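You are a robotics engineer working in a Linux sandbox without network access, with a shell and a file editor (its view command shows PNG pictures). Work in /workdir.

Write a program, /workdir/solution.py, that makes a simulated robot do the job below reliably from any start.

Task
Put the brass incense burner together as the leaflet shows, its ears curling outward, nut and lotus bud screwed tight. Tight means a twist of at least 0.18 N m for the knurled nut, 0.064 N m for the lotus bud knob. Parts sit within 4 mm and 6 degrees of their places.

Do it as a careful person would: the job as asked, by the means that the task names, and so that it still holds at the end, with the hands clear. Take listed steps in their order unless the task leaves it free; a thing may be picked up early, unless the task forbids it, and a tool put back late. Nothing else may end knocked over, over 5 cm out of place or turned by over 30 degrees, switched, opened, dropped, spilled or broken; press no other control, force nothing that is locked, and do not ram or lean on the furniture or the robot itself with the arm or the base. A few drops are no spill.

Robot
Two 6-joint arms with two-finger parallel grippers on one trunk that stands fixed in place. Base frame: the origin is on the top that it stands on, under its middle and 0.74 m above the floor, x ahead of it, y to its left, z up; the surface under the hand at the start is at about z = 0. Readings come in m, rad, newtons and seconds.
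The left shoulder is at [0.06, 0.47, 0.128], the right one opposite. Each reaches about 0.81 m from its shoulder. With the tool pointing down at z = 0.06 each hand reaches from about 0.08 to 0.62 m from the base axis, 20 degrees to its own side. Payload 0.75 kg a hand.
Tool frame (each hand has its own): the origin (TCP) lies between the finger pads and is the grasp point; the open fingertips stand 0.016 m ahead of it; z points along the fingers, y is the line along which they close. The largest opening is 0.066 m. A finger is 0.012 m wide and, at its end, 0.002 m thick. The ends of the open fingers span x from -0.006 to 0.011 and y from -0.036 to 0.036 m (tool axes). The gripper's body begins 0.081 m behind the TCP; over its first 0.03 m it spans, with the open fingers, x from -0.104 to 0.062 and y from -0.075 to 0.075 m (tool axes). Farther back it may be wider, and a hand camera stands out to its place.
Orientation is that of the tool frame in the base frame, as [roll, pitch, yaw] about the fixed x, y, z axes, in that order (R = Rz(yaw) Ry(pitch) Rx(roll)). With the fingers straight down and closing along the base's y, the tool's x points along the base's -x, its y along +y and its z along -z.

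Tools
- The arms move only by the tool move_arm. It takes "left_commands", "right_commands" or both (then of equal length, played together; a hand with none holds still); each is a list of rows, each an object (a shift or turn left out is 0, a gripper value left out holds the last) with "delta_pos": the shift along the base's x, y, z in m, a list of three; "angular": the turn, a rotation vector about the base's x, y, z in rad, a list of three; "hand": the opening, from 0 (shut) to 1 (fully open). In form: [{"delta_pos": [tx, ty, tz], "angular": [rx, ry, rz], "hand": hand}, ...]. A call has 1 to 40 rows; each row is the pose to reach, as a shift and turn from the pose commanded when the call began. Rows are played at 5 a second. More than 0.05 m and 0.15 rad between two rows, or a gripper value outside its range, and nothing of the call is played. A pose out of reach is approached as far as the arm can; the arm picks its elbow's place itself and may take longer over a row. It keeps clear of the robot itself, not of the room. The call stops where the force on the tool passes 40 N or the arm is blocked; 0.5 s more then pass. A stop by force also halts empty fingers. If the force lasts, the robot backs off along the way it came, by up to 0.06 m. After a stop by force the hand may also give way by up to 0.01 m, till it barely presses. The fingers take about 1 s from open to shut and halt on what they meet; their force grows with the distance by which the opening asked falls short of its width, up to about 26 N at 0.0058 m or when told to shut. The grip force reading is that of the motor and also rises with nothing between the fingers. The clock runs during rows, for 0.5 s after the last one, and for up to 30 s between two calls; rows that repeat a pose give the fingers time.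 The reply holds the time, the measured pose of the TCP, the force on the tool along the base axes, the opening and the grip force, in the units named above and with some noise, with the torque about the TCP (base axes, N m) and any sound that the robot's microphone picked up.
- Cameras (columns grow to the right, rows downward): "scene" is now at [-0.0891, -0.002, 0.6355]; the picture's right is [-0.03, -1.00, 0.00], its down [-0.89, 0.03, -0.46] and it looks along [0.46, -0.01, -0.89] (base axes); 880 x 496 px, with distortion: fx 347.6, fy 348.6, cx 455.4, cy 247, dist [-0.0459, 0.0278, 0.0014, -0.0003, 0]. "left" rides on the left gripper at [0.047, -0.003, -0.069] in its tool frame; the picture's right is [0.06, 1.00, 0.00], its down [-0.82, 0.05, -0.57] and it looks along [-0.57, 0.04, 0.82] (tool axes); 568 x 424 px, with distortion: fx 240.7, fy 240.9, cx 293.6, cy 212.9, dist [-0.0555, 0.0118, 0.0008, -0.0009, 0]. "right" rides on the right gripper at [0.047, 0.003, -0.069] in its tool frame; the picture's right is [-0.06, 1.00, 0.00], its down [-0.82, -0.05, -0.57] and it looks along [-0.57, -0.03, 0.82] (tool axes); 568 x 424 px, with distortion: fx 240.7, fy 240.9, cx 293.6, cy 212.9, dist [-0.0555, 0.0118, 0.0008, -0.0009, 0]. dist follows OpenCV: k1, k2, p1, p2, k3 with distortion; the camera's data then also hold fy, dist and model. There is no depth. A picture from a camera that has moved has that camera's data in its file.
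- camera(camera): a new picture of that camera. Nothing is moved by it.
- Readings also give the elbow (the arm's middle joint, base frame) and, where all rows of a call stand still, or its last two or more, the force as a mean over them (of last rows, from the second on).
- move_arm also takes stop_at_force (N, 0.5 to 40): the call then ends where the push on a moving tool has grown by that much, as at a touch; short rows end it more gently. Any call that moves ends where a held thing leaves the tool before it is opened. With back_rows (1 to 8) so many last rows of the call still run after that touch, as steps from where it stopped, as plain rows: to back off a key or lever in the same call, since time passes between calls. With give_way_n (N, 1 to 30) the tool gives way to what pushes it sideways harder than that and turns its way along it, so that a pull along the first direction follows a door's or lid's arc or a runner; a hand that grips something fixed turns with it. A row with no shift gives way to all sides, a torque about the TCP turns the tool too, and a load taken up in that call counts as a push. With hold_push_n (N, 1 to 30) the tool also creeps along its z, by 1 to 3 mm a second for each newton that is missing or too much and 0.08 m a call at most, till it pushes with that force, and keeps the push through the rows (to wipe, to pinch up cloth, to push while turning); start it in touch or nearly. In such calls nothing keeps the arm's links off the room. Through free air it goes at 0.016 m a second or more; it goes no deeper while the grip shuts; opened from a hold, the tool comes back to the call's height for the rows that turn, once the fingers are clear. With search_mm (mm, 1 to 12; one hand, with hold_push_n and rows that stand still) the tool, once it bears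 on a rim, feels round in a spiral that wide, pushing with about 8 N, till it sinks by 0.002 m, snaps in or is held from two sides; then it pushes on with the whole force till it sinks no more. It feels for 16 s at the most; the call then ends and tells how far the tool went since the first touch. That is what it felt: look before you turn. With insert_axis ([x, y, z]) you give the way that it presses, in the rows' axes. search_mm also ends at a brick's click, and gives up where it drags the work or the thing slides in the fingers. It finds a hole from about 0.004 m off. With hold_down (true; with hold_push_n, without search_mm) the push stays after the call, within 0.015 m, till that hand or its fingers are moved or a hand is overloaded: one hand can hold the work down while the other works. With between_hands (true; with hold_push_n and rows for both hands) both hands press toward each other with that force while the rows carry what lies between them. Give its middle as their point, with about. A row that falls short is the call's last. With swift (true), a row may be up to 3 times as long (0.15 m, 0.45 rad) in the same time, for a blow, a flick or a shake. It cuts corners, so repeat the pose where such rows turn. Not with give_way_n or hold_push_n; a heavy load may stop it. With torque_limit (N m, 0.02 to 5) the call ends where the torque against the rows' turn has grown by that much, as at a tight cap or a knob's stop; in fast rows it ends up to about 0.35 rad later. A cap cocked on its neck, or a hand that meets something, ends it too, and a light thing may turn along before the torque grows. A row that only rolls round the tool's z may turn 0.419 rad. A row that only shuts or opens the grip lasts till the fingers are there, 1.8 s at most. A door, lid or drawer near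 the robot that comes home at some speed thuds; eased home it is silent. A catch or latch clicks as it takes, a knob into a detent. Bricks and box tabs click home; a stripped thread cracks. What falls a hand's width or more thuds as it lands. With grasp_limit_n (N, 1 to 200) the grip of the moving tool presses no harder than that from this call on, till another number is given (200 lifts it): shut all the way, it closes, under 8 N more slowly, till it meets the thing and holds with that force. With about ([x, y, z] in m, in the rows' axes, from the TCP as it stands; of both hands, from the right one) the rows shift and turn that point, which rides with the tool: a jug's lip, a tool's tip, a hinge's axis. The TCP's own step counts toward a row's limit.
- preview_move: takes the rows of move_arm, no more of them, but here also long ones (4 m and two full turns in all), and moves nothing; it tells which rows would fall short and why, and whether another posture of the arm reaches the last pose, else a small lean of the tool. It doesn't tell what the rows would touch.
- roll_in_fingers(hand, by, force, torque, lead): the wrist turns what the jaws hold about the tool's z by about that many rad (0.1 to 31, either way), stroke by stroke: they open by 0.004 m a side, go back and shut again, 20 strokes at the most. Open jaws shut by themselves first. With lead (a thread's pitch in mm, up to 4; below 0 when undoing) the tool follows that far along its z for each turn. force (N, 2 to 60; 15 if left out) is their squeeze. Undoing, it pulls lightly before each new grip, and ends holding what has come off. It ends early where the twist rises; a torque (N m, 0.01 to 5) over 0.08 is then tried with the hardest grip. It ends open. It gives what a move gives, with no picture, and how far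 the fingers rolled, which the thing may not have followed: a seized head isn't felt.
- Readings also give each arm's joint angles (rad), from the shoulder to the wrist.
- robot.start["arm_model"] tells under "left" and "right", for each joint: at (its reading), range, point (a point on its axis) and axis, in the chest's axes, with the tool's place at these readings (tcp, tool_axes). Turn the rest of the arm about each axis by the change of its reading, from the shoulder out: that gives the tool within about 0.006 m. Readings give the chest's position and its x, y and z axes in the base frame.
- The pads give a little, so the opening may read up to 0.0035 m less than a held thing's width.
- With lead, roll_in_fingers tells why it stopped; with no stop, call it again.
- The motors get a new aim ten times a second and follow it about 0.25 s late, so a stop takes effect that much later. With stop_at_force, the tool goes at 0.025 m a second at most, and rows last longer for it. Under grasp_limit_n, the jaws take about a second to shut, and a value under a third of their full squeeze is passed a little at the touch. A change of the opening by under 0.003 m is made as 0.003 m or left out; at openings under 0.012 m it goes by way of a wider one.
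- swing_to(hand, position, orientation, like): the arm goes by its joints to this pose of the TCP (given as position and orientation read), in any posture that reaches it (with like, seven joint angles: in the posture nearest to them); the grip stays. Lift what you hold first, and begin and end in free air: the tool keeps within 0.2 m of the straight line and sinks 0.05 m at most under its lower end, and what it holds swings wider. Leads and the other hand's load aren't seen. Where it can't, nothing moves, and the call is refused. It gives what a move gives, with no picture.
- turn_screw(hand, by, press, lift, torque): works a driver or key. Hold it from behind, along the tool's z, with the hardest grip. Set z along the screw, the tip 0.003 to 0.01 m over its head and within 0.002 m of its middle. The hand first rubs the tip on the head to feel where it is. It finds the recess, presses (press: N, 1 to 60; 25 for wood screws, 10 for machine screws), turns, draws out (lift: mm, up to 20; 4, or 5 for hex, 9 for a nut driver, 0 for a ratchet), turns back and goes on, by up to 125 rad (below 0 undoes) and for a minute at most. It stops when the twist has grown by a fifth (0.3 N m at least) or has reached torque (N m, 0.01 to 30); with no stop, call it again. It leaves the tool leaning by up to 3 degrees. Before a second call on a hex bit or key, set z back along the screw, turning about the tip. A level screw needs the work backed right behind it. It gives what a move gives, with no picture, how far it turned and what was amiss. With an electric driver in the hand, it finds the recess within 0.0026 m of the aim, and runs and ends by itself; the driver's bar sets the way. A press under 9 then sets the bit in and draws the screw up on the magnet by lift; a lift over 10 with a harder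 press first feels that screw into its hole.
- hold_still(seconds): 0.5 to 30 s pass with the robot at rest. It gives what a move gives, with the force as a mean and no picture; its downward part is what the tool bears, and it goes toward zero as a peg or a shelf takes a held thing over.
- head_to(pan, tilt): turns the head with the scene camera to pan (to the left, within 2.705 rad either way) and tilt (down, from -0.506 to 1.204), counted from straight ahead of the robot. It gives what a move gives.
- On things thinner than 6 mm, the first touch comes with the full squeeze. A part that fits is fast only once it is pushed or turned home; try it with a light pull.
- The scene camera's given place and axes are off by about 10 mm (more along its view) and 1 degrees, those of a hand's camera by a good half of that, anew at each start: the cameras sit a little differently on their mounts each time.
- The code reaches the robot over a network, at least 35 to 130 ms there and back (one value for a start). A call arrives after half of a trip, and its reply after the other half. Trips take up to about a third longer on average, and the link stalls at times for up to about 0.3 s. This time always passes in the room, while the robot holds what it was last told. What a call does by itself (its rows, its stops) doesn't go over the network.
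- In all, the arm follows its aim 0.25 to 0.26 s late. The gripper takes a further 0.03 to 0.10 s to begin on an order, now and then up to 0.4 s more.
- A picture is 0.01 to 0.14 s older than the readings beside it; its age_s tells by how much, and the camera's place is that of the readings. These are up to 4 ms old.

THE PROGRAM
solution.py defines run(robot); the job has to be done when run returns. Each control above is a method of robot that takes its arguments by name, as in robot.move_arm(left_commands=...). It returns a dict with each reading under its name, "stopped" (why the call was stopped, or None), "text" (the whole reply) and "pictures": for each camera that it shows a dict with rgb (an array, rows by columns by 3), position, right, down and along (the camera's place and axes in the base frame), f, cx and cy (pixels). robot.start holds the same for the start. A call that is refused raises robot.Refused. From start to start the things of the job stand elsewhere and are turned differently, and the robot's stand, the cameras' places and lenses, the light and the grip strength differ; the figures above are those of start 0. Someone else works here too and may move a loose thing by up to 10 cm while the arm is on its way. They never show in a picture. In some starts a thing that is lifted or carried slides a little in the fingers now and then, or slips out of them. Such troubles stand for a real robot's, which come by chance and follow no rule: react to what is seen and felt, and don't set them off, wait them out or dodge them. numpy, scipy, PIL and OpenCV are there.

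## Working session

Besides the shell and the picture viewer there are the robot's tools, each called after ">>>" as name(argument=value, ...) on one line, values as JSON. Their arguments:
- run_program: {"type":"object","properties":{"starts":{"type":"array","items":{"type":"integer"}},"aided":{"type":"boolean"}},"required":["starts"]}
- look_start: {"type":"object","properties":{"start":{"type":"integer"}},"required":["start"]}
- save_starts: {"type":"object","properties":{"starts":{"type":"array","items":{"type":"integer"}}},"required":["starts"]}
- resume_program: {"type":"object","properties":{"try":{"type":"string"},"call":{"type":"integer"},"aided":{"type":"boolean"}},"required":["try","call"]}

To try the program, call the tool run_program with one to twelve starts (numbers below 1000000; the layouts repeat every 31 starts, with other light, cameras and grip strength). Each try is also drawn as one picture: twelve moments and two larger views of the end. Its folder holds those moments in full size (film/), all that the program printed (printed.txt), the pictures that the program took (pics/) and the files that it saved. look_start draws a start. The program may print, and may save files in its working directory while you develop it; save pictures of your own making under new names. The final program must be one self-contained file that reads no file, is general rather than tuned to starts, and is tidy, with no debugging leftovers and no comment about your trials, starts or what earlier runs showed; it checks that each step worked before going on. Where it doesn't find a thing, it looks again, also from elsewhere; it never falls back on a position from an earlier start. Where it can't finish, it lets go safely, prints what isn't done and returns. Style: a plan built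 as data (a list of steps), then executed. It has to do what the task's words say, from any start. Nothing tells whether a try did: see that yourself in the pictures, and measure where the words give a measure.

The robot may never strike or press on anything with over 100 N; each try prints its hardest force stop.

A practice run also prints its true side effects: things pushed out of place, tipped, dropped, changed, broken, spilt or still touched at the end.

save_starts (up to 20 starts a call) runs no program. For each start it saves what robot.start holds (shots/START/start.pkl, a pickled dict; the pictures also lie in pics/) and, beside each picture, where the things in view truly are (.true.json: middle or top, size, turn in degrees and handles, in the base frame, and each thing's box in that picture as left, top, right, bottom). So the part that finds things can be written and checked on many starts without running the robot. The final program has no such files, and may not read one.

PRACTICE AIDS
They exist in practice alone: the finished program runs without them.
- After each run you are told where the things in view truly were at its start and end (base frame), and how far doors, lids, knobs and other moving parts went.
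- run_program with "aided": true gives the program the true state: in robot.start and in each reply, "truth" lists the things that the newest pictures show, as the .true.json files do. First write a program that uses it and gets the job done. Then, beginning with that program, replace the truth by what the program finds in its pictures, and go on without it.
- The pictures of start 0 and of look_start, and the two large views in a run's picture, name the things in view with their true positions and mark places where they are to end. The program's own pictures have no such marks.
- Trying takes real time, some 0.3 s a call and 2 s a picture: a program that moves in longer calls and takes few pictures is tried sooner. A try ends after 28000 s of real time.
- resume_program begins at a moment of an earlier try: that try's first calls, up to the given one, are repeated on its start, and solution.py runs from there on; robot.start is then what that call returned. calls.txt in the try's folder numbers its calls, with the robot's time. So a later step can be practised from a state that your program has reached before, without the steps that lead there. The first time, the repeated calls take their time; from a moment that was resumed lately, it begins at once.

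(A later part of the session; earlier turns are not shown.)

```bash
cd /workdir; cat src/a_head.py src/b_shapes.py src/c_parts.py
```

```text
"""Assembles the brass incense burner: finds the parts, fits them by sight and touch, screws them tight."""
from contextlib import suppress
from dataclasses import dataclass, replace
from functools import cached_property
from itertools import product

import cv2
import numpy as np
from scipy.linalg import block_diag
from scipy.spatial import ConvexHull
from scipy.spatial.transform import Rotation

MM = 1e-3
UP = np.array([0.0, 0.0, 1.0])


class Trouble(Exception):
    """A step did not come out as it should."""


# ---------------------------------------------------------------- geometry

def unit(a):
    return a / (np.linalg.norm(a, axis=-1, keepdims=True) + 1e-12)


def ramp(x, low, high):
    return np.clip((x - low) / (high - low), 0, 1)


def wrap(angle):
    return (angle + np.pi) % (2 * np.pi) - np.pi


def turn(vector):
    return cv2.Rodrigues(np.asarray(vector, float))[0]


def turn_vector(rotation):
    return cv2.Rodrigues(np.ascontiguousarray(rotation))[0].ravel()


def about(axis, angle):
    """Rotation matrices about a coordinate axis (0, 1 or 2) for any array of angles."""
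    angle = np.asarray(angle, float)
    i, j = (axis + 1) % 3, (axis + 2) % 3
    out = np.zeros(angle.shape + (3, 3))
    out[..., axis, axis] = 1
    out[..., i, i] = out[..., j, j] = np.cos(angle)
    out[..., j, i] = np.sin(angle)
    out[..., i, j] = -np.sin(angle)
    return out


def pose(position=(0, 0, 0), rotation=np.eye(3)):
    position, rotation = np.asarray(position, float), np.asarray(rotation, float)
    out = np.zeros(np.broadcast_shapes(position.shape[:-1], rotation.shape[:-2]) + (4, 4))
    out[..., :3, :3], out[..., :3, 3], out[..., 3, 3] = rotation, position, 1
    return out


def inverse(frame):
    return np.linalg.inv(frame)


def place(frame, points):
    """Points given in a frame, expressed in that frame's parent."""
    points = np.asarray(points, float)
    if points.ndim == 1:
        return frame[..., :3, :3] @ points + frame[..., :3, 3]
    return points @ np.swapaxes(frame[..., :3, :3], -1, -2) + frame[..., None, :3, 3]


def shifted(frame, shift):
    return pose(frame[..., :3, 3] + shift, frame[..., :3, :3])


def turned(frame, vector, centre):
    rotation = turn(vector)
    return pose(centre - rotation @ centre, rotation) @ frame


def turn_between(a, b):
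    """The shortest turn that takes direction a to direction b."""
    axis = np.cross(a, b)
    return unit(axis) * np.arctan2(np.linalg.norm(axis), a @ b)


def heading(frame):
    return np.arctan2(frame[..., 1, 0], frame[..., 0, 0])


# ---------------------------------------------------------------- shapes

class Lathe:
    """A turned solid: a closed outline of (radius, height) in mm, and which of its corners show as creases."""

    def __init__(self, outline, creases=()):
        self.outline = np.array(outline, float) * MM
        self.creases = creases
        ring = about(2, np.arange(24) * np.pi / 12)[:, :, 0]
        rings = np.array([ring * r + UP * z for r, z in self.outline])
        self.corners = rings.reshape(-1, 3)
        self.hulls = np.concatenate([rings[:-1], rings[1:]], 1)

    def edges(self, eye, step):
        """Points and tangents of the outlines and creases that face the eye."""
        start, run = self.outline[:-1], np.diff(self.outline, axis=0)
        length = np.linalg.norm(run, axis=1)
        normal = np.c_[run[:, 1], -run[:, 0]] / length[:, None]
        facing = normal[:, 0] * np.hypot(eye[0], eye[1])
        limit = normal[:, 0] * start[:, 0] + normal[:, 1] * (start[:, 1] - eye[2])
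        rows = []
        for i, (r, z) in enumerate(start):
            if abs(limit[i]) < facing[i]:
                count = max(round(length[i] / step), 1)
                along = start[i] + (np.arange(count)[:, None] + 0.5) / count * run[i]
                for angle in np.arccos(limit[i] / facing[i]) * np.array([1, -1]):
                    rows.append(np.c_[along, np.tile([angle, *run[i] / length[i], 0], (count, 1))])
            if r > 0.5 * MM:
                angle = np.linspace(0, 2 * np.pi, max(int(2 * np.pi * r / step), 16), endpoint=False)
                before, after = (facing[j] * np.cos(angle) > limit[j] for j in (i - 1, i))
                angle = angle[(before != after) | (before & (i in self.creases))]
                rows.append(np.outer(angle, [0, 0, 1, 0, 0, 0]) + [r, z, 0, 0, 0, 1])
        r, z, angle, out, up, around = np.concatenate(rows).T
        c, s = np.cos(angle + np.arctan2(eye[1], eye[0])), np.sin(angle + np.arctan2(eye[1], eye[0]))
        return np.c_[r * c, r * s, z], np.c_[out * c - around * s, out * s + around * c, up]

    def last_hit(self, points, rays):
        """How far along each ray the solid is last met; minus infinity for a miss."""
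        start, run = self.outline[:-1], np.diff(self.outline, axis=0)
        rise = np.where(abs(run[:, 1]) < 1e-6, 1e-6, run[:, 1])
        height = points[:, 2:] - start[:, 1]
        radius, growth = start[:, 0] + run[:, 0] / rise * height, run[:, 0] / rise * rays[:, 2:]
        a = (rays[:, :2] ** 2).sum(1)[:, None] - growth ** 2 + 1e-12
        b = (points[:, :2] * rays[:, :2]).sum(1)[:, None] - radius * growth
        gap = b * b - a * ((points[:, :2] ** 2).sum(1)[:, None] - radius ** 2)
        far = (np.multiply.outer([1, -1], np.sqrt(np.maximum(gap, 0))) - b) / a
        share = (height + far * rays[:, 2:]) / rise
        return np.where((gap > 0) & (share >= 0) & (share <= 1), far, -np.inf).max((0, 2))


class Block:
    """A convex solid, given by its corners in mm."""

    def __init__(self, corners):
        self.corners = np.array(corners, float) * MM
        self.hulls = self.corners[None]
        hull = ConvexHull(self.corners)
        self.planes = hull.equations
        self.sides = [(*np.delete(hull.simplices[f], k), f, g) for f in range(len(hull.simplices))
                      for k, g in enumerate(hull.neighbors[f])
                      if f < g and self.planes[f, :3] @ self.planes[g, :3] < 0.9999]

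    def edges(self, eye, step):
        facing = self.planes @ np.r_[eye, 1] > 0
        points, tangents = [], []
        for a, b, f, g in self.sides:
            if facing[f] != facing[g] or facing[f] and self.planes[f, :3] @ self.planes[g, :3] < 0.5:
                run = self.corners[b] - self.corners[a]
                count = max(round(np.linalg.norm(run) / step), 1)
                points.append(self.corners[a] + (np.arange(count)[:, None] + 0.5) / count * run)
                tangents.append(np.tile(unit(run), (count, 1)))
        return np.concatenate(points), np.concatenate(tangents)

    def last_hit(self, points, rays):
        slope = rays @ self.planes[:, :3].T + 1e-12
        far = -(points @ self.planes[:, :3].T + self.planes[:, 3]) / slope
        enter, leave = np.where(slope < 0, far, -np.inf).max(1), np.where(slope > 0, far, np.inf).min(1)
        return np.where(enter < leave, leave, -np.inf)


def slab(outline, thickness, y=0):
    """A convex outline in x and z, drawn out along y."""
    return Block([(x, y + side * thickness / 2, z) for x, z in outline for side in (-1, 1)])


def box(x0, x1, width, z0, z1, y=0):
    return slab([(x0, z0), (x1, z0), (x1, z1), (x0, z1)], width, y)


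class Shape:
    """Solids that move together, each with its pose in the shape's frame."""

    def __init__(self, *solids):
        self.solids = [s if isinstance(s, tuple) else (s, np.eye(4)) for s in solids]

    def __add__(self, other):
        return Shape(*self.solids, *other.solids)

    def at(self, frame):
        return Shape(*[(solid, frame @ own) for solid, own in self.solids])

    @cached_property
    def corners(self):
        return np.concatenate([place(own, solid.corners) for solid, own in self.solids])

    @cached_property
    def middle(self):
        return (self.corners.min(0) + self.corners.max(0)) / 2

    @cached_property
    def hulls(self):
        """Sets of points whose convex hulls together cover the shape."""
        return [hull for solid, own in self.solids for hull in place(own, solid.hulls)]

    def last_hit(self, points, rays):
        far = np.full(len(points), -np.inf)
        for solid, own in self.solids:
            far = np.maximum(far, solid.last_hit((points - own[:3, 3]) @ own[:3, :3], rays @ own[:3, :3]))
        return far

    def edges(self, eye, step, others=None):
        """The edges seen from the eye: points, tangents, and whether only the room lies beyond each."""
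        points, tangents = [], []
        for solid, own in self.solids:
            p, t = solid.edges(place(inverse(own), eye), step)
            points.append(place(own, p))
            tangents.append(t @ own[:3, :3].T)
        points, tangents = np.concatenate(points), np.concatenate(tangents)
        everything = self + others if others else self
        seen = everything.last_hit(points, unit(eye - points)) < 1.5 * MM
        points, tangents = points[seen], tangents[seen]
        rays = unit(eye - points)
        aside = unit(np.cross(rays, tangents)) * 1.2 * MM
        left, right = (np.isfinite(everything.last_hit(points + side * aside, rays)) for side in (1, -1))
        return points, np.where((left & ~right)[:, None], -tangents, tangents), left != right


# ---------------------------------------------------------------- the burner's parts

HALF_TURN = pose(rotation=about(2, np.pi))
SOCKET_RADIUS, SOCKET_TOP = 70.4, 39.6

FOOT = Shape(Lathe([(0, 0), (66, 0), (66, 8.5), (31, 22), (4, 22), (4, 78), (3.2, 80), (0, 80)], (2, 3, 4, 6)))
STEM = Shape(Lathe([(6.7, 0), (18.3, 0), (25.2, 14), (25.2, 22), (18.3, 36), (6.7, 36), (6.7, 0)], (0, 1, 4, 5)))
SOCKET = Shape(box(60.9, 63.6, 16.8, 15.7, SOCKET_TOP), box(77.2, 79.9, 16.8, 15.7, SOCKET_TOP),
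               box(60.9, 79.9, 2.7, 15.7, SOCKET_TOP, 7.05), box(60.9, 79.9, 2.7, 15.7, SOCKET_TOP, -7.05),
               box(50, 60.9, 11, 25, 34.4))
SOCKETS = SOCKET + SOCKET.at(HALF_TURN)
BASIN = Shape(Lathe([(4.5, 0), (20, 0), (34.7, 4), (49.3, 12), (54.1, 20), (56, 26.4), (53, 37), (49.3, 44), (48.4, 48),
                     (50, 49), (50, 56), (46.2, 56), (46.2, 30), (40, 16), (24, 3), (4.5, 3), (4.5, 0)], (9, 10, 11, 15)))
BOWL = BASIN + SOCKETS
NUT = Shape(Lathe([(4.5, 10), (4.5, 0), (9.7, 0), (9.7, 18.8), (13.3, 18.8), (13.3, 39), (0, 39)], (1, 2, 3, 4, 5)))
EAR = Shape(box(-5, 5, 7.6, 0, 22.4), slab([(-6.5, 22.4), (6.5, 22.4), (10.1, 49.7), (-3.1, 49.7)], 7.6),
            slab([(-3.1, 49.7), (10.1, 49.7), (18.9, 65.6), (13.7, 80), (1.2, 66.8)], 7.6),
            slab([(23.2 + 10.8 * np.cos(a), 74.4 + 10.8 * np.sin(a)) for a in np.arange(20) * np.pi / 10], 10))
NECK = Shape(Lathe([(24.6, 6.4), (41, 6.4), (41, 0), (44, 0), (44, 6.4), (54, 6.4), (54, 10.5), (28.5, 10.5),
                    (28.5, 28), (25.9, 28), (24.6, 25.6), (24.6, 6.4)], range(10)))
CUP = Shape(Lathe([(0, 0), (20.4, 0), (22.9, 3.7), (22.9, 22), (27.5, 22), (27.5, 36), (25.4, 36), (25.4, 31), (0, 31)],
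                  (4, 5, 6)))
LID = Shape(Lathe([(0, 0), (36, 0), (36, 3), (32.7, 6), (32.7, 33.8), (22.5, 43.4), (11, 47.7), (11, 61.6), (3, 61.6),
                   (3, 71), (1.5, 73), (0, 73)], (6, 7, 8)))
BUD = Shape(Lathe([(3.3, 8), (3.3, 0), (9, 0), (9, 4.8), (13.2, 12.3), (13.2, 24.2), (0, 42.2)], (1, 2)))
HOLDER = Shape(box(15.1, 35.3, 18.4, 8, 28.2))
HOLDERS = HOLDER + HOLDER.at(HALF_TURN)
STAND = Shape(box(-60, 60, 60, 0, 8)) + HOLDERS
STAND_IN_BLOCKS = Shape(*[box(x, x + 30, 30, 0, 8, y) for x in (-60, -30, 0, 30) for y in (-15, 15)]) + HOLDERS
IN_STAND = [side @ pose([25.2 * MM, 0, 8 * MM]) for side in (np.eye(4), HALF_TURN)]
LEAFLET_WIDTH = 0.42

ARM_BASES = {"left": pose([0.06, 0.47, 0]), "right": pose([0.06, -0.47, 0])}
PLATE = Block([(111.7 * np.cos(a), 111.7 * np.sin(a), z) for a in np.radians(np.arange(22.5, 360, 45)) for z in (0, 7)])
TURRET = Shape(Lathe([(0, 0), (72, 0), (72, 130), (0, 130)]), box(-200, 0, 112, 0, 50))
MAST_FOOT = Lathe([(0, 0), (47, 0), (47, 60), (0, 60)])
MAST = Shape(MAST_FOOT, box(-170, -110, 62, 300, 301))
LANDMARKS = Shape(MAST_FOOT, *[(PLATE, base) for base in ARM_BASES.values()])


def lying(a, b):
    """A turned part on its side, touching the table with two corners (radius, height) of its outline."""
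    rotation = about(1, np.arctan2(b[0] - a[0], b[1] - a[1]) - np.pi / 2)
    return pose(rotation @ [a[0] + b[0], 0, -a[1] - b[1]] * MM / 2, rotation)


def upside_down(height):
    return pose(height * MM * UP, about(1, np.pi))


def flat(side):
    """An ear on one of its faces."""
    rotation = about(0, side * np.radians(89))
    return pose(4.5 * MM * UP - rotation @ EAR.middle, rotation)


def grounded(shape, rotation):
    """A shape turned so, with its middle over the origin and its lowest point on the table."""
    return pose(-rotation @ shape.middle * [1, 1, 0] - (shape.corners @ rotation[2]).min() * UP, rotation)


def fingers(opening):
    """Both fingers in the tool's frame, drawn a little too large."""
    corners = np.array([(10, -0.5, 17.5), (-2, -0.5, 17.5), (10, 3, 17.5), (-2, 3, 17.5), (-18, 3, -30), (18, 3, -30),
                        (18, 20, -25), (-18, 20, -25), (23, 30, -50), (-26, 6, -55), (-26, 32, -55), (23, 6, -50)])
    return Shape(*[Block((corners + [0, opening / 2 / MM, 0]) * [1, side, 1]) for side in (1, -1)])


class FingerOutline:
    """The fingers' outline as their own camera sees it."""
    middle = np.zeros(3)

    def __init__(self, opening):
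        corners = np.array([(16.96, 17.96, -25), (8.74, -0.32, 16.54), (-0.82, -0.85, 15.21), (-16.98, 3.55, -30)]) * MM
        shares = [np.linspace(0, 0.96, 30), np.linspace(0.15, 0.85, 12), np.linspace(0.04, 1, 30)]
        runs = list(zip(corners + [0, opening / 2, 0], np.diff(corners, axis=0), shares))
        points = np.concatenate([start + np.outer(share, run) for start, run, share in runs])
        tangents = np.concatenate([np.tile(unit(run), (len(share), 1)) for _, run, share in runs])
        self.points, self.tangents = np.r_[points, points * [1, -1, 1]], np.r_[-tangents, tangents * [1, -1, 1]]

    def edges(self, *_):
        return self.points, self.tangents, np.ones(len(self.points), bool)
```

```bash
cd /workdir; cat src/g_arm.py
```

```text
# ---------------------------------------------------------------- the arms

UPPER_ARM, FOREARM, HAND, ELBOW_OFFSET = 0.30588, 0.2999, 0.1997, 0.196
JOINT_LOW = np.array([-3.0, -1.7, 0.42, -2.7, 0.25, -2.95])
JOINT_HIGH = np.array([3.0, 1.2, 2.92, 2.7, 2.1, 2.95])
JOINT_SAG = np.array([0, 23, 6, 0, 2, 0]) * 1e-3
JOINT_PLAY = np.array([4, 21, 10, 4, 6, 4]) * 1e-3
JOINT_DOUBT = np.r_[[25] * 6, 15, 15, 20, [4] * 6] * 1e-3
FULL_OPENING = 0.066


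def between(a, b, shares):
    """Poses on the straight way from a to b."""
    vector = turn_vector(b[:3, :3] @ a[:3, :3].T)
    return np.array([pose(a[:3, 3] + share * (b - a)[:3, 3], turn(share * vector) @ a[:3, :3]) for share in shares])


def gap(a, b):
    """The distance and the angle between two poses."""
    return np.linalg.norm((a - b)[:3, 3]), np.linalg.norm(turn_vector(a[:3, :3] @ b[:3, :3].T))


def within_limits(postures):
    return bool(((postures > JOINT_LOW - 0.12) & (postures < JOINT_HIGH + 0.08)).all())


class Arm:
    """One arm: its kinematics, and moves that allow for the friction and sag of its soft joints."""

    def __init__(self, robot, side, belief):
        self.robot, self.side, self.belief = robot, side, belief
        self.shoulder = place(ARM_BASES[side], [0, 0, 0.128])
        self.errors, self.slot = np.zeros(15), belief.enrol(self, np.diag(JOINT_DOUBT ** 2))
        self.sag, self.play, self.way = JOINT_SAG.copy(), JOINT_PLAY.copy(), np.zeros(6)
        self.friction_doubt = np.array([np.diag([0.012, 0.3 * play]) ** 2 for play in JOINT_PLAY])
        self.reading = self.load = None
        self.read(robot.start)
        self.command, self.learnt_at = self.forward(self.reading - self.sag), self.reading
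        self.mount = inverse(self.read_tool) @ camera_pose(robot.start["pictures"][side])
        self.camera = Body(belief)
        self.camera.put(self, self.mount, spread(5, 0.5))

    def links(self, q):
        """The frames at the six joints; the last is the tool's."""
        frame, out = pose(self.shoulder), []
        upper = UPPER_ARM * about(1, ELBOW_OFFSET)[:, 2]
        for k, (axis, length) in enumerate([(2, 0 * UP), (1, 0 * UP), (1, upper), (2, FOREARM * UP), (1, 0 * UP), (2, HAND * UP)]):
            frame = frame @ pose(length, about(axis, q[..., k]))
            out.append(frame)
        return out

    def forward(self, q):
        return self.links(q)[-1]

    def backward(self, frames):
        """Joint angles for tool poses, with the elbow up and the wrist bent down."""
        wrist = place(frames, [0, 0, -HAND]) - self.shoulder
        cosine = ((wrist ** 2).sum(-1) - UPPER_ARM ** 2 - FOREARM ** 2) / (2 * UPPER_ARM * FOREARM)
        bend = np.arccos(np.clip(cosine, -1, 1))
        waist = np.arctan2(wrist[..., 1], wrist[..., 0])
        lean = (np.arctan2(np.hypot(wrist[..., 0], wrist[..., 1]), wrist[..., 2])
                - np.arctan2(FOREARM * np.sin(bend), UPPER_ARM + FOREARM * np.cos(bend)))
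        rest = np.swapaxes(about(2, waist) @ about(1, lean + bend), -1, -2) @ frames[..., :3, :3]
        return np.stack([waist, lean - ELBOW_OFFSET, bend + ELBOW_OFFSET, np.arctan2(rest[..., 1, 2], rest[..., 0, 2]),
                         np.arccos(np.clip(rest[..., 2, 2], -1, 1)), np.arctan2(rest[..., 2, 1], -rest[..., 2, 0])], -1)

    def error_terms(self, q):
        """How the true joint angles depart from the read ones: by fixed offsets, by flexing, and by a local rest."""
        links = self.links(q)
        flex = np.zeros((6, 3))
        for k, joint in enumerate((1, 2, 4)):
            flex[joint, k] = np.cross(place(links[5], [0, 0, -0.1]) - links[joint][:3, 3], -UP) @ links[joint][:3, 1]
        return np.c_[np.eye(6), flex / [0.5, 0.3, 0.1], np.eye(6)]

    def slope(self, point):
        """How all errors shift a point that rides with the tool, and turn it."""
        axes = [(frame[:3, axis], frame[:3, 3]) for frame, axis in zip(self.links(self.posture), (2, 1, 1, 2, 1, 2))]
        by_joint = np.array([np.r_[np.cross(axis, point - at), axis] for axis, at in axes]).T
        return self.belief.columns(self.slot, by_joint @ self.error_terms(self.reading))

    def correct(self, change):
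        self.errors = self.errors + change

    def unsettle(self, keep, first=9):
        """Forgets a share of the local errors, as after a move or a change of load; or, from the first on, of all."""
        self.errors[first:] *= keep
        doubt = np.diag(JOINT_DOUBT[first:] ** 2) * (1 - keep ** 2)
        self.belief.loosen(slice(self.slot.start + first, self.slot.stop), doubt, keep)

    @property
    def posture(self):
        return self.reading + self.error_terms(self.reading) @ self.errors

    @property
    def frame(self):
        return self.forward(self.posture)

    def note(self, read_tool):
        before, self.read_tool, self.reading = self.reading, read_tool, self.backward(read_tool)
        if before is not None:
            self.unsettle(np.exp(-np.linalg.norm(self.reading - before) / 1.5))

    def read(self, reply):
        self.note(pose(reply[self.side + "_position"], Rotation.from_euler("xyz", reply[self.side + "_orientation"]).as_matrix()))
        self.width, self.reply = reply[self.side + "_gripper_width"], reply

    def view(self, stuff="parts"):
        picture = self.robot.camera(camera=self.side)["pictures"][self.side]
        self.note(camera_pose(picture) @ inverse(self.mount))
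        return View(picture, self.camera.frame, stuff, None if stuff == "robot" else fingers(self.width).at(self.frame))

    def restate(self):
        """Gives the command anew as a whole pose. Rows only shift it, so this is how it gets known exactly."""
        command = self.forward(self.reading - self.sag)
        with suppress(self.robot.Refused):
            self.read(self.robot.swing_to(hand=self.side, position=command[:3, 3].tolist(),
                                          orientation=Rotation.from_matrix(command[:3, :3]).as_euler("xyz").tolist(),
                                          like=list(self.reply[self.side + "_joint angles"])))
            self.command = command

    def send(self, frames, opening=None, **options):
        """Plays commanded poses as rows. Tells whether all of them ran."""
        hand = {} if opening is None else {"hand": float(np.clip(opening / FULL_OPENING, 0, 1))}
        for first in range(0, len(frames), 40):
            rows, vector = [], np.zeros(3)
            for frame in frames[first:first + 40]:
                short = turn_vector(frame[:3, :3] @ self.command[:3, :3].T)
                vector = min(short, short - 2 * np.pi * unit(short), key=lambda other: np.linalg.norm(other - vector))
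                rows.append({"delta_pos": (frame - self.command)[:3, 3].tolist(), "angular": vector.tolist(), **hand})
            self.read(self.robot.move_arm(**{self.side + "_commands": rows}, **options))
            self.command = frames[first + len(rows) - 1]
            if self.reply["stopped"] or "out of reach" in self.reply["text"]:
                stopped, self.command = self.reply, self.read_tool
                self.restate()
                self.reply = stopped
                return False
        return True

    def follow(self, postures, opening=None, free=True):
        """Goes through true postures, each joint commanded as far past its goal as its friction holds it back."""
        last, commands, moved = self.reading, [self.backward(self.command)], np.zeros(6, bool)
        for posture in postures:
            goal = posture - self.error_terms(posture) @ self.errors
            moving = abs(goal - last) > 0.001
            self.way = np.where(moving, np.sign(goal - last), self.way)
            last, moved = np.where(moving, goal, last), moved | moving
            commands.append(np.where(moving, goal - self.sag + self.way * self.play, commands[-1]))
        frames = []
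        for a, b in zip(commands, commands[1:]):
            distance, angle = gap(self.forward(a), self.forward(b))
            frames += list(self.forward(np.linspace(a, b, int(max(distance / 0.04, angle / 0.125)) + 2)[1:]))
        if not self.send(frames + frames[-1:], opening):
            raise Trouble(f"the {self.side} arm was stopped: {self.reply['stopped'] or 'out of reach'}")
        if free:
            self.learn_friction(self.reading - last, moved * self.way)

    def learn_friction(self, miss, way):
        """A small Kalman filter per joint for its sag and for the half width of its friction."""
        travel, self.learnt_at = np.linalg.norm(self.reading - self.learnt_at), self.reading
        self.friction_doubt[:, 0, 0] += (0.3 * JOINT_PLAY + 0.002) ** 2 * (min(travel, 1) + 0.03)
        self.friction_doubt[:, 1, 1] += (0.1 * JOINT_PLAY) ** 2 * (min(travel, 1) + 0.03)
        slope = np.c_[abs(way), -way]
        shared = np.einsum("jab,jb->ja", self.friction_doubt, slope)
        gain = shared / ((shared * slope).sum(1) + 0.002 ** 2)[:, None]
        self.friction_doubt -= gain[:, :, None] * shared[:, None]
        self.sag, self.play = self.sag + gain[:, 0] * miss, np.maximum(self.play + gain[:, 1] * miss, 0)

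    def line(self, goal, step=0.02, opening=None, free=True):
        """Moves the tool straight to a pose, by rows of this length."""
        distance, angle = gap(self.frame, goal)
        count = int(max(distance / step, angle / 0.1)) + 1
        postures = self.backward(between(self.frame, goal, np.arange(1, count + 1) / count))
        if not within_limits(postures):
            raise Trouble(f"the {self.side} arm does not reach there")
        self.follow(postures, opening, free)

    def settle(self, goal, within=MM, step=0.02):
        """Moves to a pose in free air, and corrects until the tool is over it."""
        for _ in range(4):
            self.line(goal, step)
            if np.linalg.norm((self.frame - goal)[:3, 3] * [1, 1, 0.4]) < within:
                return

    def open_to(self, opening, **options):
        """Works the fingers. A stop halts them half way but also eases the arm, so the order is then given again."""
        if not any(self.send([self.command] * 2, opening, **options) for _ in range(3)):
            raise Trouble(f"the {self.side} fingers were stopped")

    def ease(self):
        """Takes back whatever push the command still holds, so that the arm stays put when it lets go."""
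        self.send([self.forward(self.reading - self.sag)] * 2)

    def twist(self, to, step=0.4, **options):
        """Rolls the wrist to an angle. Tells whether it got there."""
        by = to - self.backward(self.command)[5]
        return self.send(self.command @ pose(rotation=about(2, np.linspace(0, by, int(abs(by) / step) + 2)[1:])), **options)
```

```bash
cd /workdir; cat src/d_vision.py src/e_survey.py
```

```text
# ---------------------------------------------------------------- pictures

CLOTH = np.array([90, 115, 82], np.float32)


def pixels_of(mask):
    return np.argwhere(mask)[:, ::-1]


def grown(mask, pixels):
    disc = cv2.getStructuringElement(cv2.MORPH_ELLIPSE, (2 * abs(pixels) + 1,) * 2)
    return (cv2.dilate if pixels > 0 else cv2.erode)(mask.astype(np.uint8), disc) > 0


def camera_pose(picture):
    u, _, v = np.linalg.svd(np.array([picture["right"], picture["down"], picture["along"]]).T)
    return pose(picture["position"], u @ v)


class View:
    """A picture, the place it was taken from, what screens it, and the maps that fitting needs."""

    def __init__(self, picture, frame=None, stuff="parts", screen=None):
        self.rgb = picture["rgb"]
        self.image = cv2.GaussianBlur(self.rgb.astype(np.float32), (0, 0), 0.6)
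        self.size = np.array(self.rgb.shape[1::-1])
        self.focal = np.array([picture["f"], picture["fy"]])
        self.centre = np.array([picture["cx"], picture["cy"]])
        self.distortion = np.array(picture["dist"])
        self.frame = camera_pose(picture) if frame is None else frame
        self.open = np.pad(np.ones(self.size[::-1] - 6, np.float32), 3)
        self.stuff, self.screen = stuff, screen

    @property
    def eye(self):
        return self.frame[:3, 3]

    @cached_property
    def green(self):
        r, g, b = self.image.transpose(2, 0, 1)
        return (g > 1.1 * r) & (g > 1.1 * b) & (g > 25)

    @cached_property
    def cloth(self):
        return np.median(self.image[self.green], 0) if self.green.sum() > 500 else CLOTH

    @cached_property
    def tints(self):
        """The shares of red, green and blue, with the camera's colour cast taken out."""
        colour = self.image * (CLOTH / CLOTH[1] * self.cloth[1] / self.cloth)
        return colour.transpose(2, 0, 1) / (colour.sum(2) + 30)

    @cached_property
    def warmth(self):
        return self.tints[0] - self.tints[2]

    @cached_property
    def material(self):
        """How much each pixel looks like what is sought: any of the parts, yellow brass alone, or the robot's grey."""
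        r, g, _ = self.image.transpose(2, 0, 1)
        if self.stuff == "robot":
            grey = ramp(r / (g + 1) * self.cloth[1] / self.cloth[0], 1.1, 1.25)
            return np.maximum(grey, ramp(g / self.cloth[1], 0.6, 0.4)) * ramp(self.warmth, 0.22, 0.14)
        warm = np.maximum(ramp(self.warmth, 0.12, 0.3), ramp(r, 170, 210) * ramp(r - g, -15, -3))
        if self.stuff == "brass":
            return warm * np.maximum(ramp(self.tints[1] - self.tints[2], 0.09, 0.15), ramp(g, 170, 200))
        return warm

    @cached_property
    def edge_maps(self):
        """Evidence for an outline facing each of 16 ways, then for an inner edge lying each of 8 ways."""
        level = cv2.dilate(self.image, np.ones((3, 3))) + 25
        gx, gy = (cv2.Sobel(self.image, cv2.CV_32F, a, 1 - a, scale=0.25) / level for a in (1, 0))
        xx, yy, xy = (gx * gx).sum(2), (gy * gy).sum(2), (gx * gy).sum(2)
        ways = np.c_[np.cos(np.arange(16) * np.pi / 8), np.sin(np.arange(16) * np.pi / 8)].astype(np.float32)
        steep = [np.sqrt(np.maximum(c * c * xx + s * s * yy + 2 * c * s * xy, 0)) for c, s in ways[:8]]
        steep = [ramp(steep[k] - steep[k - 4], 0.01, 0.15) for k in range(8)]
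        ahead = [cv2.warpAffine(self.material, np.float32([[1, 0, -2 * c], [0, 1, -2 * s]]), tuple(self.size),
                                borderMode=cv2.BORDER_REPLICATE) for c, s in ways]
        maps = [steep[k % 8] * ahead[k - 8] * (1 - 0.7 * ahead[k]) for k in range(16)]
        maps += [0.7 * steep[k] * np.minimum(ahead[k], ahead[k + 8]) for k in range(8)]
        return np.stack([cv2.GaussianBlur(m, (0, 0), 1.2) * self.open for m in maps])

    def pixels(self, points):
        local = (np.asarray(points) - self.eye) @ self.frame[:3, :3]
        x, y = np.moveaxis(local[..., :2] / np.maximum(local[..., 2:], MM), -1, 0)
        rr = np.minimum(x * x + y * y, 3.0)
        k1, k2, p1, p2, _ = self.distortion
        gain = 1 + rr * (k1 + k2 * rr)
        bent = [x * gain + 2 * p1 * x * y + p2 * (rr + 2 * x * x), y * gain + p1 * (rr + 2 * y * y) + 2 * p2 * x * y]
        return np.stack(bent, -1) * self.focal + self.centre

    def rays(self, pixels):
        lens = np.array([[self.focal[0], 0, self.centre[0]], [0, self.focal[1], self.centre[1]], [0, 0, 1]])
        flat = cv2.undistortPoints(np.array(pixels, float).reshape(-1, 1, 2), lens, self.distortion)[:, 0]
        return np.c_[flat, np.ones(len(flat))] @ self.frame[:3, :3].T

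    def on_level(self, pixels, height):
        rays = self.rays(pixels)
        return self.eye + rays * (height - self.eye[2]) / np.minimum(rays[:, 2:], -1e-3)

    def sample(self, image, pixels):
        pixels = pixels.astype(np.float32)
        return cv2.remap(image, pixels[..., 0], pixels[..., 1], cv2.INTER_LINEAR, borderMode=cv2.BORDER_REPLICATE)

    def is_open(self, pixels):
        x, y = np.moveaxis(np.clip(np.round(pixels), 0, self.size - 1).astype(int), -1, 0)
        return self.open[y, x]

    def hide(self, points, margin=3):
        """Leaves out of all fits what lies behind the convex hull of these points."""
        hull = cv2.convexHull(np.round(self.pixels(points)).astype(np.int32))
        cv2.fillConvexPoly(self.open, hull, 0)
        cv2.polylines(self.open, [hull], True, 0, 2 * margin)

    def silhouette(self, shape, frame):
        """The shape's image as a small mask, and that mask's corner in the picture."""
        hulls = [self.pixels(place(frame, hull)) for hull in shape.hulls]
        corner = np.floor(np.concatenate(hulls).min(0)).astype(int) - 6
        size = np.minimum(np.concatenate(hulls).max(0).astype(int) + 7 - corner, 600)
        mask = np.zeros(size[::-1], np.uint8)
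        for hull in hulls:
            cv2.fillConvexPoly(mask, cv2.convexHull(np.round(4 * (hull - corner)).astype(np.int32)), 255, cv2.LINE_AA, 2)
        return mask > 200, corner

    def covered(self, shape, frame, margin=0):
        """The rows and columns of the pixels that the shape covers."""
        inside, corner = self.silhouette(shape, frame)
        return tuple(np.clip(pixels_of(grown(inside, margin)) + corner, 0, self.size - 1).T[::-1])

    def contrast(self, shape, frame):
        """How much more of what is sought lies within the shape's outline than just outside it."""
        inside, wider = (self.material[self.covered(shape, frame, margin)] for margin in (0, 6))
        return inside.mean() - (wider.sum() - inside.sum()) / (len(wider) - len(inside))

    def normals(self, points, tangents):
        pixels = self.pixels(points)
        along = unit(self.pixels(points + 0.1 * MM * tangents) - pixels)
        return pixels, np.c_[along[:, 1], -along[:, 0]]

    def nearest_edges(self, pixels, normals, outer, reach):
        """For each expected edge point: how far along its normal the edge is found, and how surely."""
        steps = np.arange(-reach - 2.5, reach + 2.51, 0.5)
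        lines = pixels[:, None] + steps[:, None] * normals[:, None]
        aside = np.c_[-normals[:, 1], normals[:, 0]][:, None]
        left, centre, right = (self.sample(self.image, lines + k * aside) for k in (-1.5, 0, 1.5))
        colour, material = (left + centre + right) / 3, self.sample(self.material, lines)
        inner, beyond = material[:, 1:-9], material[:, 9:-1]
        level = np.maximum(colour[:, 5:-3], colour[:, 3:-5]).mean(1, keepdims=True) + 25
        steep = np.linalg.norm((colour[:, 5:-3] - colour[:, 3:-5]) / level, axis=2)
        askew = np.linalg.norm((left - right)[:, 5:-5] / level, axis=2) / 3
        before, here, after, steps = steep[:, :-2], steep[:, 1:-1], steep[:, 2:], steps[5:-5]
        sure = np.where(outer[:, None], (0.4 + 0.6 * inner) * (1 - 0.7 * beyond), 0.4 + 0.6 * np.maximum(inner, beyond))
        sure = sure * (here >= after) * (here > before) * ramp(here, 0.015, 0.09) * ramp(askew / (here + 1e-6), 0.6, 0.25)
        merit = sure * (1 + np.minimum(here, 0.3)) * np.exp(-0.5 * (steps / (0.6 * reach)) ** 2)
        best = np.arange(len(pixels)), merit.argmax(1)
        fraction = (before[best] - after[best]) / np.minimum(before[best] - 2 * here[best] + after[best], -1e-9)
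        return steps[best[1]] + 0.25 * np.clip(fraction, -1, 1), sure[best]


# ---------------------------------------------------------------- fitting shapes to edges

def spread(shift, rotation):
    """A covariance from standard deviations: shift in mm, rotation in degrees, one or three of each."""
    return np.diag(np.r_[np.broadcast_to(shift, 3) * MM, np.radians(np.broadcast_to(rotation, 3))] ** 2)


class Fit:
    """Finds the pose of a shape in a view, near an expected pose with a covariance about the shape's middle."""

    def __init__(self, view, shape, expected, covariance, others=None):
        self.view, self.shape, self.expected, self.others = view, shape, expected, others
        self.belief = np.linalg.inv(covariance)
        self.spread = np.linalg.cholesky(covariance)
        self.frame, self.covariance, self.quality, self.merit, self.count = expected, covariance, 0.0, -np.inf, 0

    def edges(self, frame):
        back = inverse(frame)
        eye = place(back, self.view.eye)
        step = max(np.linalg.norm(eye - self.shape.middle) * 3.5 / self.view.focal[0], MM)
        edges = self.shape.edges(eye, step, self.others and self.others.at(back))
        if self.view.screen:
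            points = place(frame, edges[0])
            seen = self.view.screen.last_hit(points, unit(self.view.eye - points)) < 0
            edges = [values[seen] for values in edges]
        return edges

    def departure(self, frame):
        middle = self.shape.middle
        return np.r_[place(frame, middle) - place(self.expected, middle),
                     turn_vector(frame[:3, :3] @ self.expected[:3, :3].T)]

    def moved(self, frame, change):
        return shifted(turned(frame, change[3:], place(frame, self.shape.middle)), change[:3])

    def measure(self, frame, edges, reach):
        """The edge offsets in pixels, their weights, and how they change with the pose."""
        points, tangents = place(frame, edges[0]), edges[1] @ frame[:3, :3].T
        pixels, normals = self.view.normals(points, tangents)
        offset, weight = self.view.nearest_edges(pixels, normals, edges[2], reach)
        shown = self.view.is_open(pixels)
        weight = weight * shown / (1 + (offset / max(0.3 * reach, 0.5)) ** 2)
        slope = ((self.view.pixels(points + 1e-5 * np.eye(3)[:, None]) - pixels) * normals).sum(2).T / 1e-5
        return offset, weight, np.c_[slope, np.cross(points - place(frame, self.shape.middle), slope)], shown.sum()

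    def settle(self, frame, edges, reaches):
        """Slides the shape onto the nearest edges, and keeps the outcome if it is the best so far."""
        if len(edges[0]) < 8:
            return
        for reach in reaches:
            offset, weight, slope, count = self.measure(frame, edges, reach)
            trust = weight * min(1, 60 / max(count, 1)) * (4 / reach) ** 2
            if reach > 4:
                trust = trust * np.where(edges[2], 3 * weight, 0.1)
            normal = slope.T @ (slope * trust[:, None]) + self.belief
            pull = slope.T @ (trust * offset) - self.belief @ self.departure(frame)
            frame = self.moved(frame, np.linalg.solve(normal, pull))
        away = self.departure(frame)
        quality = weight.sum() / (count + 10)
        merit = quality - 0.004 * away @ self.belief @ away
        if merit > self.merit:
            self.frame, self.quality, self.merit, self.count = frame, quality, merit, count
            self.covariance = np.linalg.inv(normal)

    def scan(self, frame, pixels):
        """Scores shifts of the outline over the picture and returns the best as (score, pose)."""
        points, tangents, outer = self.edges(frame)
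        if len(points) < 8:
            return []
        some = np.linspace(0, len(points) - 1, min(len(points), 160)).astype(int)
        at, normals = self.view.normals(place(frame, points[some]), tangents[some] @ frame[:3, :3].T)
        way = np.round(np.arctan2(normals[:, 1], normals[:, 0]) / (np.pi / 8)).astype(int)
        way = np.where(outer[some], way % 16, 16 + way % 8)[:, None, None]
        grid = np.arange(-pixels, pixels + 1, 2)
        x, y = (np.clip(np.round(at[:, k:k + 1]).astype(int) + grid, 0, self.view.size[k] - 1) for k in (0, 1))
        x, y = x[:, None, :], y[:, :, None]
        score = self.view.edge_maps[way, y, x].sum(0) / (0.7 * self.view.open[y, x].sum(0) + 0.3 * len(some))
        peaks = np.argwhere(score >= cv2.dilate(score, np.ones((5, 5))))
        peaks = peaks[np.argsort(-score[tuple(peaks.T)])[:3]]
        middle = place(frame, self.shape.middle)
        depth = (middle - self.view.eye) @ self.view.frame[:3, 2]
        targets = self.view.eye + depth * self.view.rays(self.view.pixels(middle) + grid[peaks[:, ::-1]])
        return [(score[j, i], shifted(frame, target - middle)) for (j, i), target in zip(peaks, targets)]

    def run(self, shakes=12, turns=(0,)):
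        """Searches as widely as the covariance asks, also from these extra turns about the upright."""
        middle = place(self.expected, self.shape.middle)
        sight = middle - self.view.eye
        distance = np.linalg.norm(sight)
        width = 2.5 * np.linalg.norm(self.spread[:3], 2) / distance
        depth = min(1.5 * np.linalg.norm(unit(sight) @ self.spread[:3]) / distance, 0.2)
        pixels = int(min(width * self.view.focal[0], 80))
        starts = [(0, self.expected)]
        if pixels > 6:
            starts += sorted((found for angle in turns for scale in np.arange(-int(depth / 0.05), int(depth / 0.05) + 1)
                              for found in self.scan(self.moved(self.expected, np.r_[sight * 0.05 * scale, angle * UP]),
                                                     pixels)), key=lambda found: -found[0])[:5]
        for _, frame in starts:
            self.settle(frame, self.edges(frame), (10, 7, 5, 4, 3, 2, 2))
        dice = np.random.default_rng(0)
        for k in range(shakes):
            if k % 4 == 0:
                edges = self.edges(self.frame)
            change = self.spread @ dice.normal(size=6)
            change[:3] *= min(1, 0.02 / width)
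            change[:3] += sight * dice.normal() * min(depth / 2, 0.02)
            change[3:] = np.clip(change[3:], -0.06, 0.06)
            self.settle(self.moved(self.frame, change), edges, (7, 5, 4, 3, 2, 2)[k % 2 * 2:])
        self.merit = -np.inf
        self.settle(self.frame, self.edges(self.frame), (2, 2, 2))
        return self

    def evidence(self):
        """The departure from the expected pose that the picture alone speaks for, and its covariance."""
        information = np.linalg.inv(self.covariance)
        noise = np.linalg.inv(information - 0.999 * self.belief)
        return noise @ information @ self.departure(self.frame), noise

# ---------------------------------------------------------------- finding things on the table

def largest_pieces(mask, least):
    count, labels, stats, _ = cv2.connectedComponentsWithStats(mask.astype(np.uint8))
    return [labels == k for k in 1 + np.argsort(-stats[1:, cv2.CC_STAT_AREA]) if stats[k, cv2.CC_STAT_AREA] >= least]


def hull_mask(mask):
    return cv2.fillConvexPoly(np.zeros(mask.shape, np.uint8), cv2.convexHull(pixels_of(mask).astype(np.int32)), 1) > 0


def outlines_of(mask):
    return cv2.findContours(mask.astype(np.uint8), cv2.RETR_EXTERNAL, cv2.CHAIN_APPROX_NONE)[0]


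class Survey:
    """What one picture shows on the table: the leaflet, and the patches that may be parts."""

    def __init__(self, view):
        self.view = view
        for fixture in (MAST, *[TURRET.at(base) for base in ARM_BASES.values()]):
            view.hide(fixture.corners, 2)
        cloth = largest_pieces(grown(view.green, -2), 0.02 * view.green.size)
        table = hull_mask(np.any(cloth, 0)) if cloth else np.zeros_like(view.green)
        r, g, _ = view.image.transpose(2, 0, 1)
        pale = (g > view.cloth[1]) & (r > 1.22 * g * view.cloth[0] / view.cloth[1]) & (view.warmth < 0.16) & (view.open > 0)
        pale |= (r > 245) & (view.open > 0)
        paper = [piece for piece in map(hull_mask, largest_pieces(grown(grown(pale & grown(table, 8), 2), -3), 300))
                 if (piece & grown(table, -6)).sum() > 300 and 0.02 < (view.warmth[piece] > 0.16).mean() < 0.4
                 and np.ptp(view.on_level(pixels_of(piece), 0), axis=0).max() > 0.17]
        paper = hull_mask(np.any(paper, 0)) if paper else np.zeros_like(table)
        self.leaflet = self.front_edge(paper) if paper.any() else None
        things = ((view.warmth > 0.16) & (r > 0.3 * view.cloth[0]) | pale) & ~grown(paper, 3) & (view.open > 0)
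        beyond = grown(table, 6) & ~table & (view.open > 0)
        things &= grown(table, -2 if things[beyond].sum() > 0.15 * beyond.sum() else 6)
        self.table = table
        self.mask = np.zeros(things.shape, np.uint8)
        self.patches = []
        for outline in outlines_of(grown(grown(things, 1), -1)):
            patch = cv2.drawContours(np.zeros_like(self.mask), [outline], 0, 1, -1) > 0
            where = view.on_level(pixels_of(patch).mean(0), 0.02)[0]
            area = patch.sum() * (np.linalg.norm(where - view.eye) / view.focal[0]) ** 2
            if 2e-4 < area < 0.06 and grown(table, -3)[patch].mean() > 0.5 and not self.on_leaflet(where):
                self.mask[patch] = 1
                self.patches.append((where, np.array(cv2.boundingRect(outline))))

    def table_edges(self):
        """The lines round the table, as far as it shows."""
        return ConvexHull(self.view.on_level(outlines_of(self.table)[0][::8, 0], 0)[:, :2]).equations

    def front_edge(self, paper):
        """The leaflet's lower front edge: its middle, the way back from it, and its half length at the most."""
        ground = self.view.on_level(outlines_of(paper)[0][:, 0], 0)[:, :2]
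        backs = about(2, np.radians(np.arange(360)))[:, :2, 0]
        depth = ground @ backs.T
        on_edge = depth < depth.min(0) + 8 * MM
        best = np.argmax(on_edge.sum(0) * (backs @ unit(min(ground, key=np.linalg.norm)) > 0.6))
        back = backs[best]
        across = np.array([-back[1], back[0]])
        along = ground[on_edge[:, best]] @ across
        middle = back * depth[:, best].min() + across * (along.min() + along.max()) / 2
        return middle, back, max(LEAFLET_WIDTH - np.ptp(along) / 2, LEAFLET_WIDTH / 2)

    def on_leaflet(self, point):
        if self.leaflet is None:
            return False
        middle, back, half = self.leaflet
        away = point[:2] - middle
        return away @ back > 0 and abs(away @ [-back[1], back[0]]) < half + 0.5 * away @ back

    def match(self, shape, frame, patch):
        """Slides the shape's silhouette over a patch: how well it can cover it (1 at best), and in which pose."""
        inside, corner = self.view.silhouette(shape, frame)
        if not 0.1 * patch[2:].prod() < inside.size or inside.sum() > 3 * patch[2:].prod():
            return 0, frame
        ring = grown(inside, max(2, min(int(np.sqrt(inside.sum()) / 10), 5))) & ~inside
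        kernel = (inside / inside.sum() - 0.5 * ring / ring.sum()).astype(np.float32)
        size = np.array(inside.shape[::-1])
        low = patch[:2] + np.minimum(patch[2:] - size, 0) - 8
        span = np.maximum(patch[2:], size) - np.minimum(patch[2:] - size, 0) + 16
        area = cv2.warpAffine(self.mask, np.float32([[1, 0, -low[0]], [0, 1, -low[1]]]), tuple(span))
        _, score, _, at = cv2.minMaxLoc(cv2.matchTemplate(area.astype(np.float32), kernel, cv2.TM_CCORR))
        middle = place(frame, shape.middle)
        moved = self.view.on_level(self.view.pixels(middle) + low + at - corner, middle[2])[0]
        return score, shifted(frame, moved - middle)

    def candidates(self, shape, rest, yaws):
        """The best (score, pose) of a shape on each patch."""
        found = []
        for where, patch in self.patches:
            frames = pose([*where[:2], 0], about(2, yaws)) @ rest
            score, frame = max((self.match(shape, frame, patch) for frame in frames), key=lambda match: match[0])
            if score > 0.4:
                found.append(self.match(shape, frame, patch))
        return found

    def bare_share(self, shape, frame):
        return self.view.green[self.view.covered(shape, frame)].mean()

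    def explain(self, shape, frame):
        """Takes the shape's pixels out of the patches."""
        self.mask[self.view.covered(shape, frame, 1)] = 0
```

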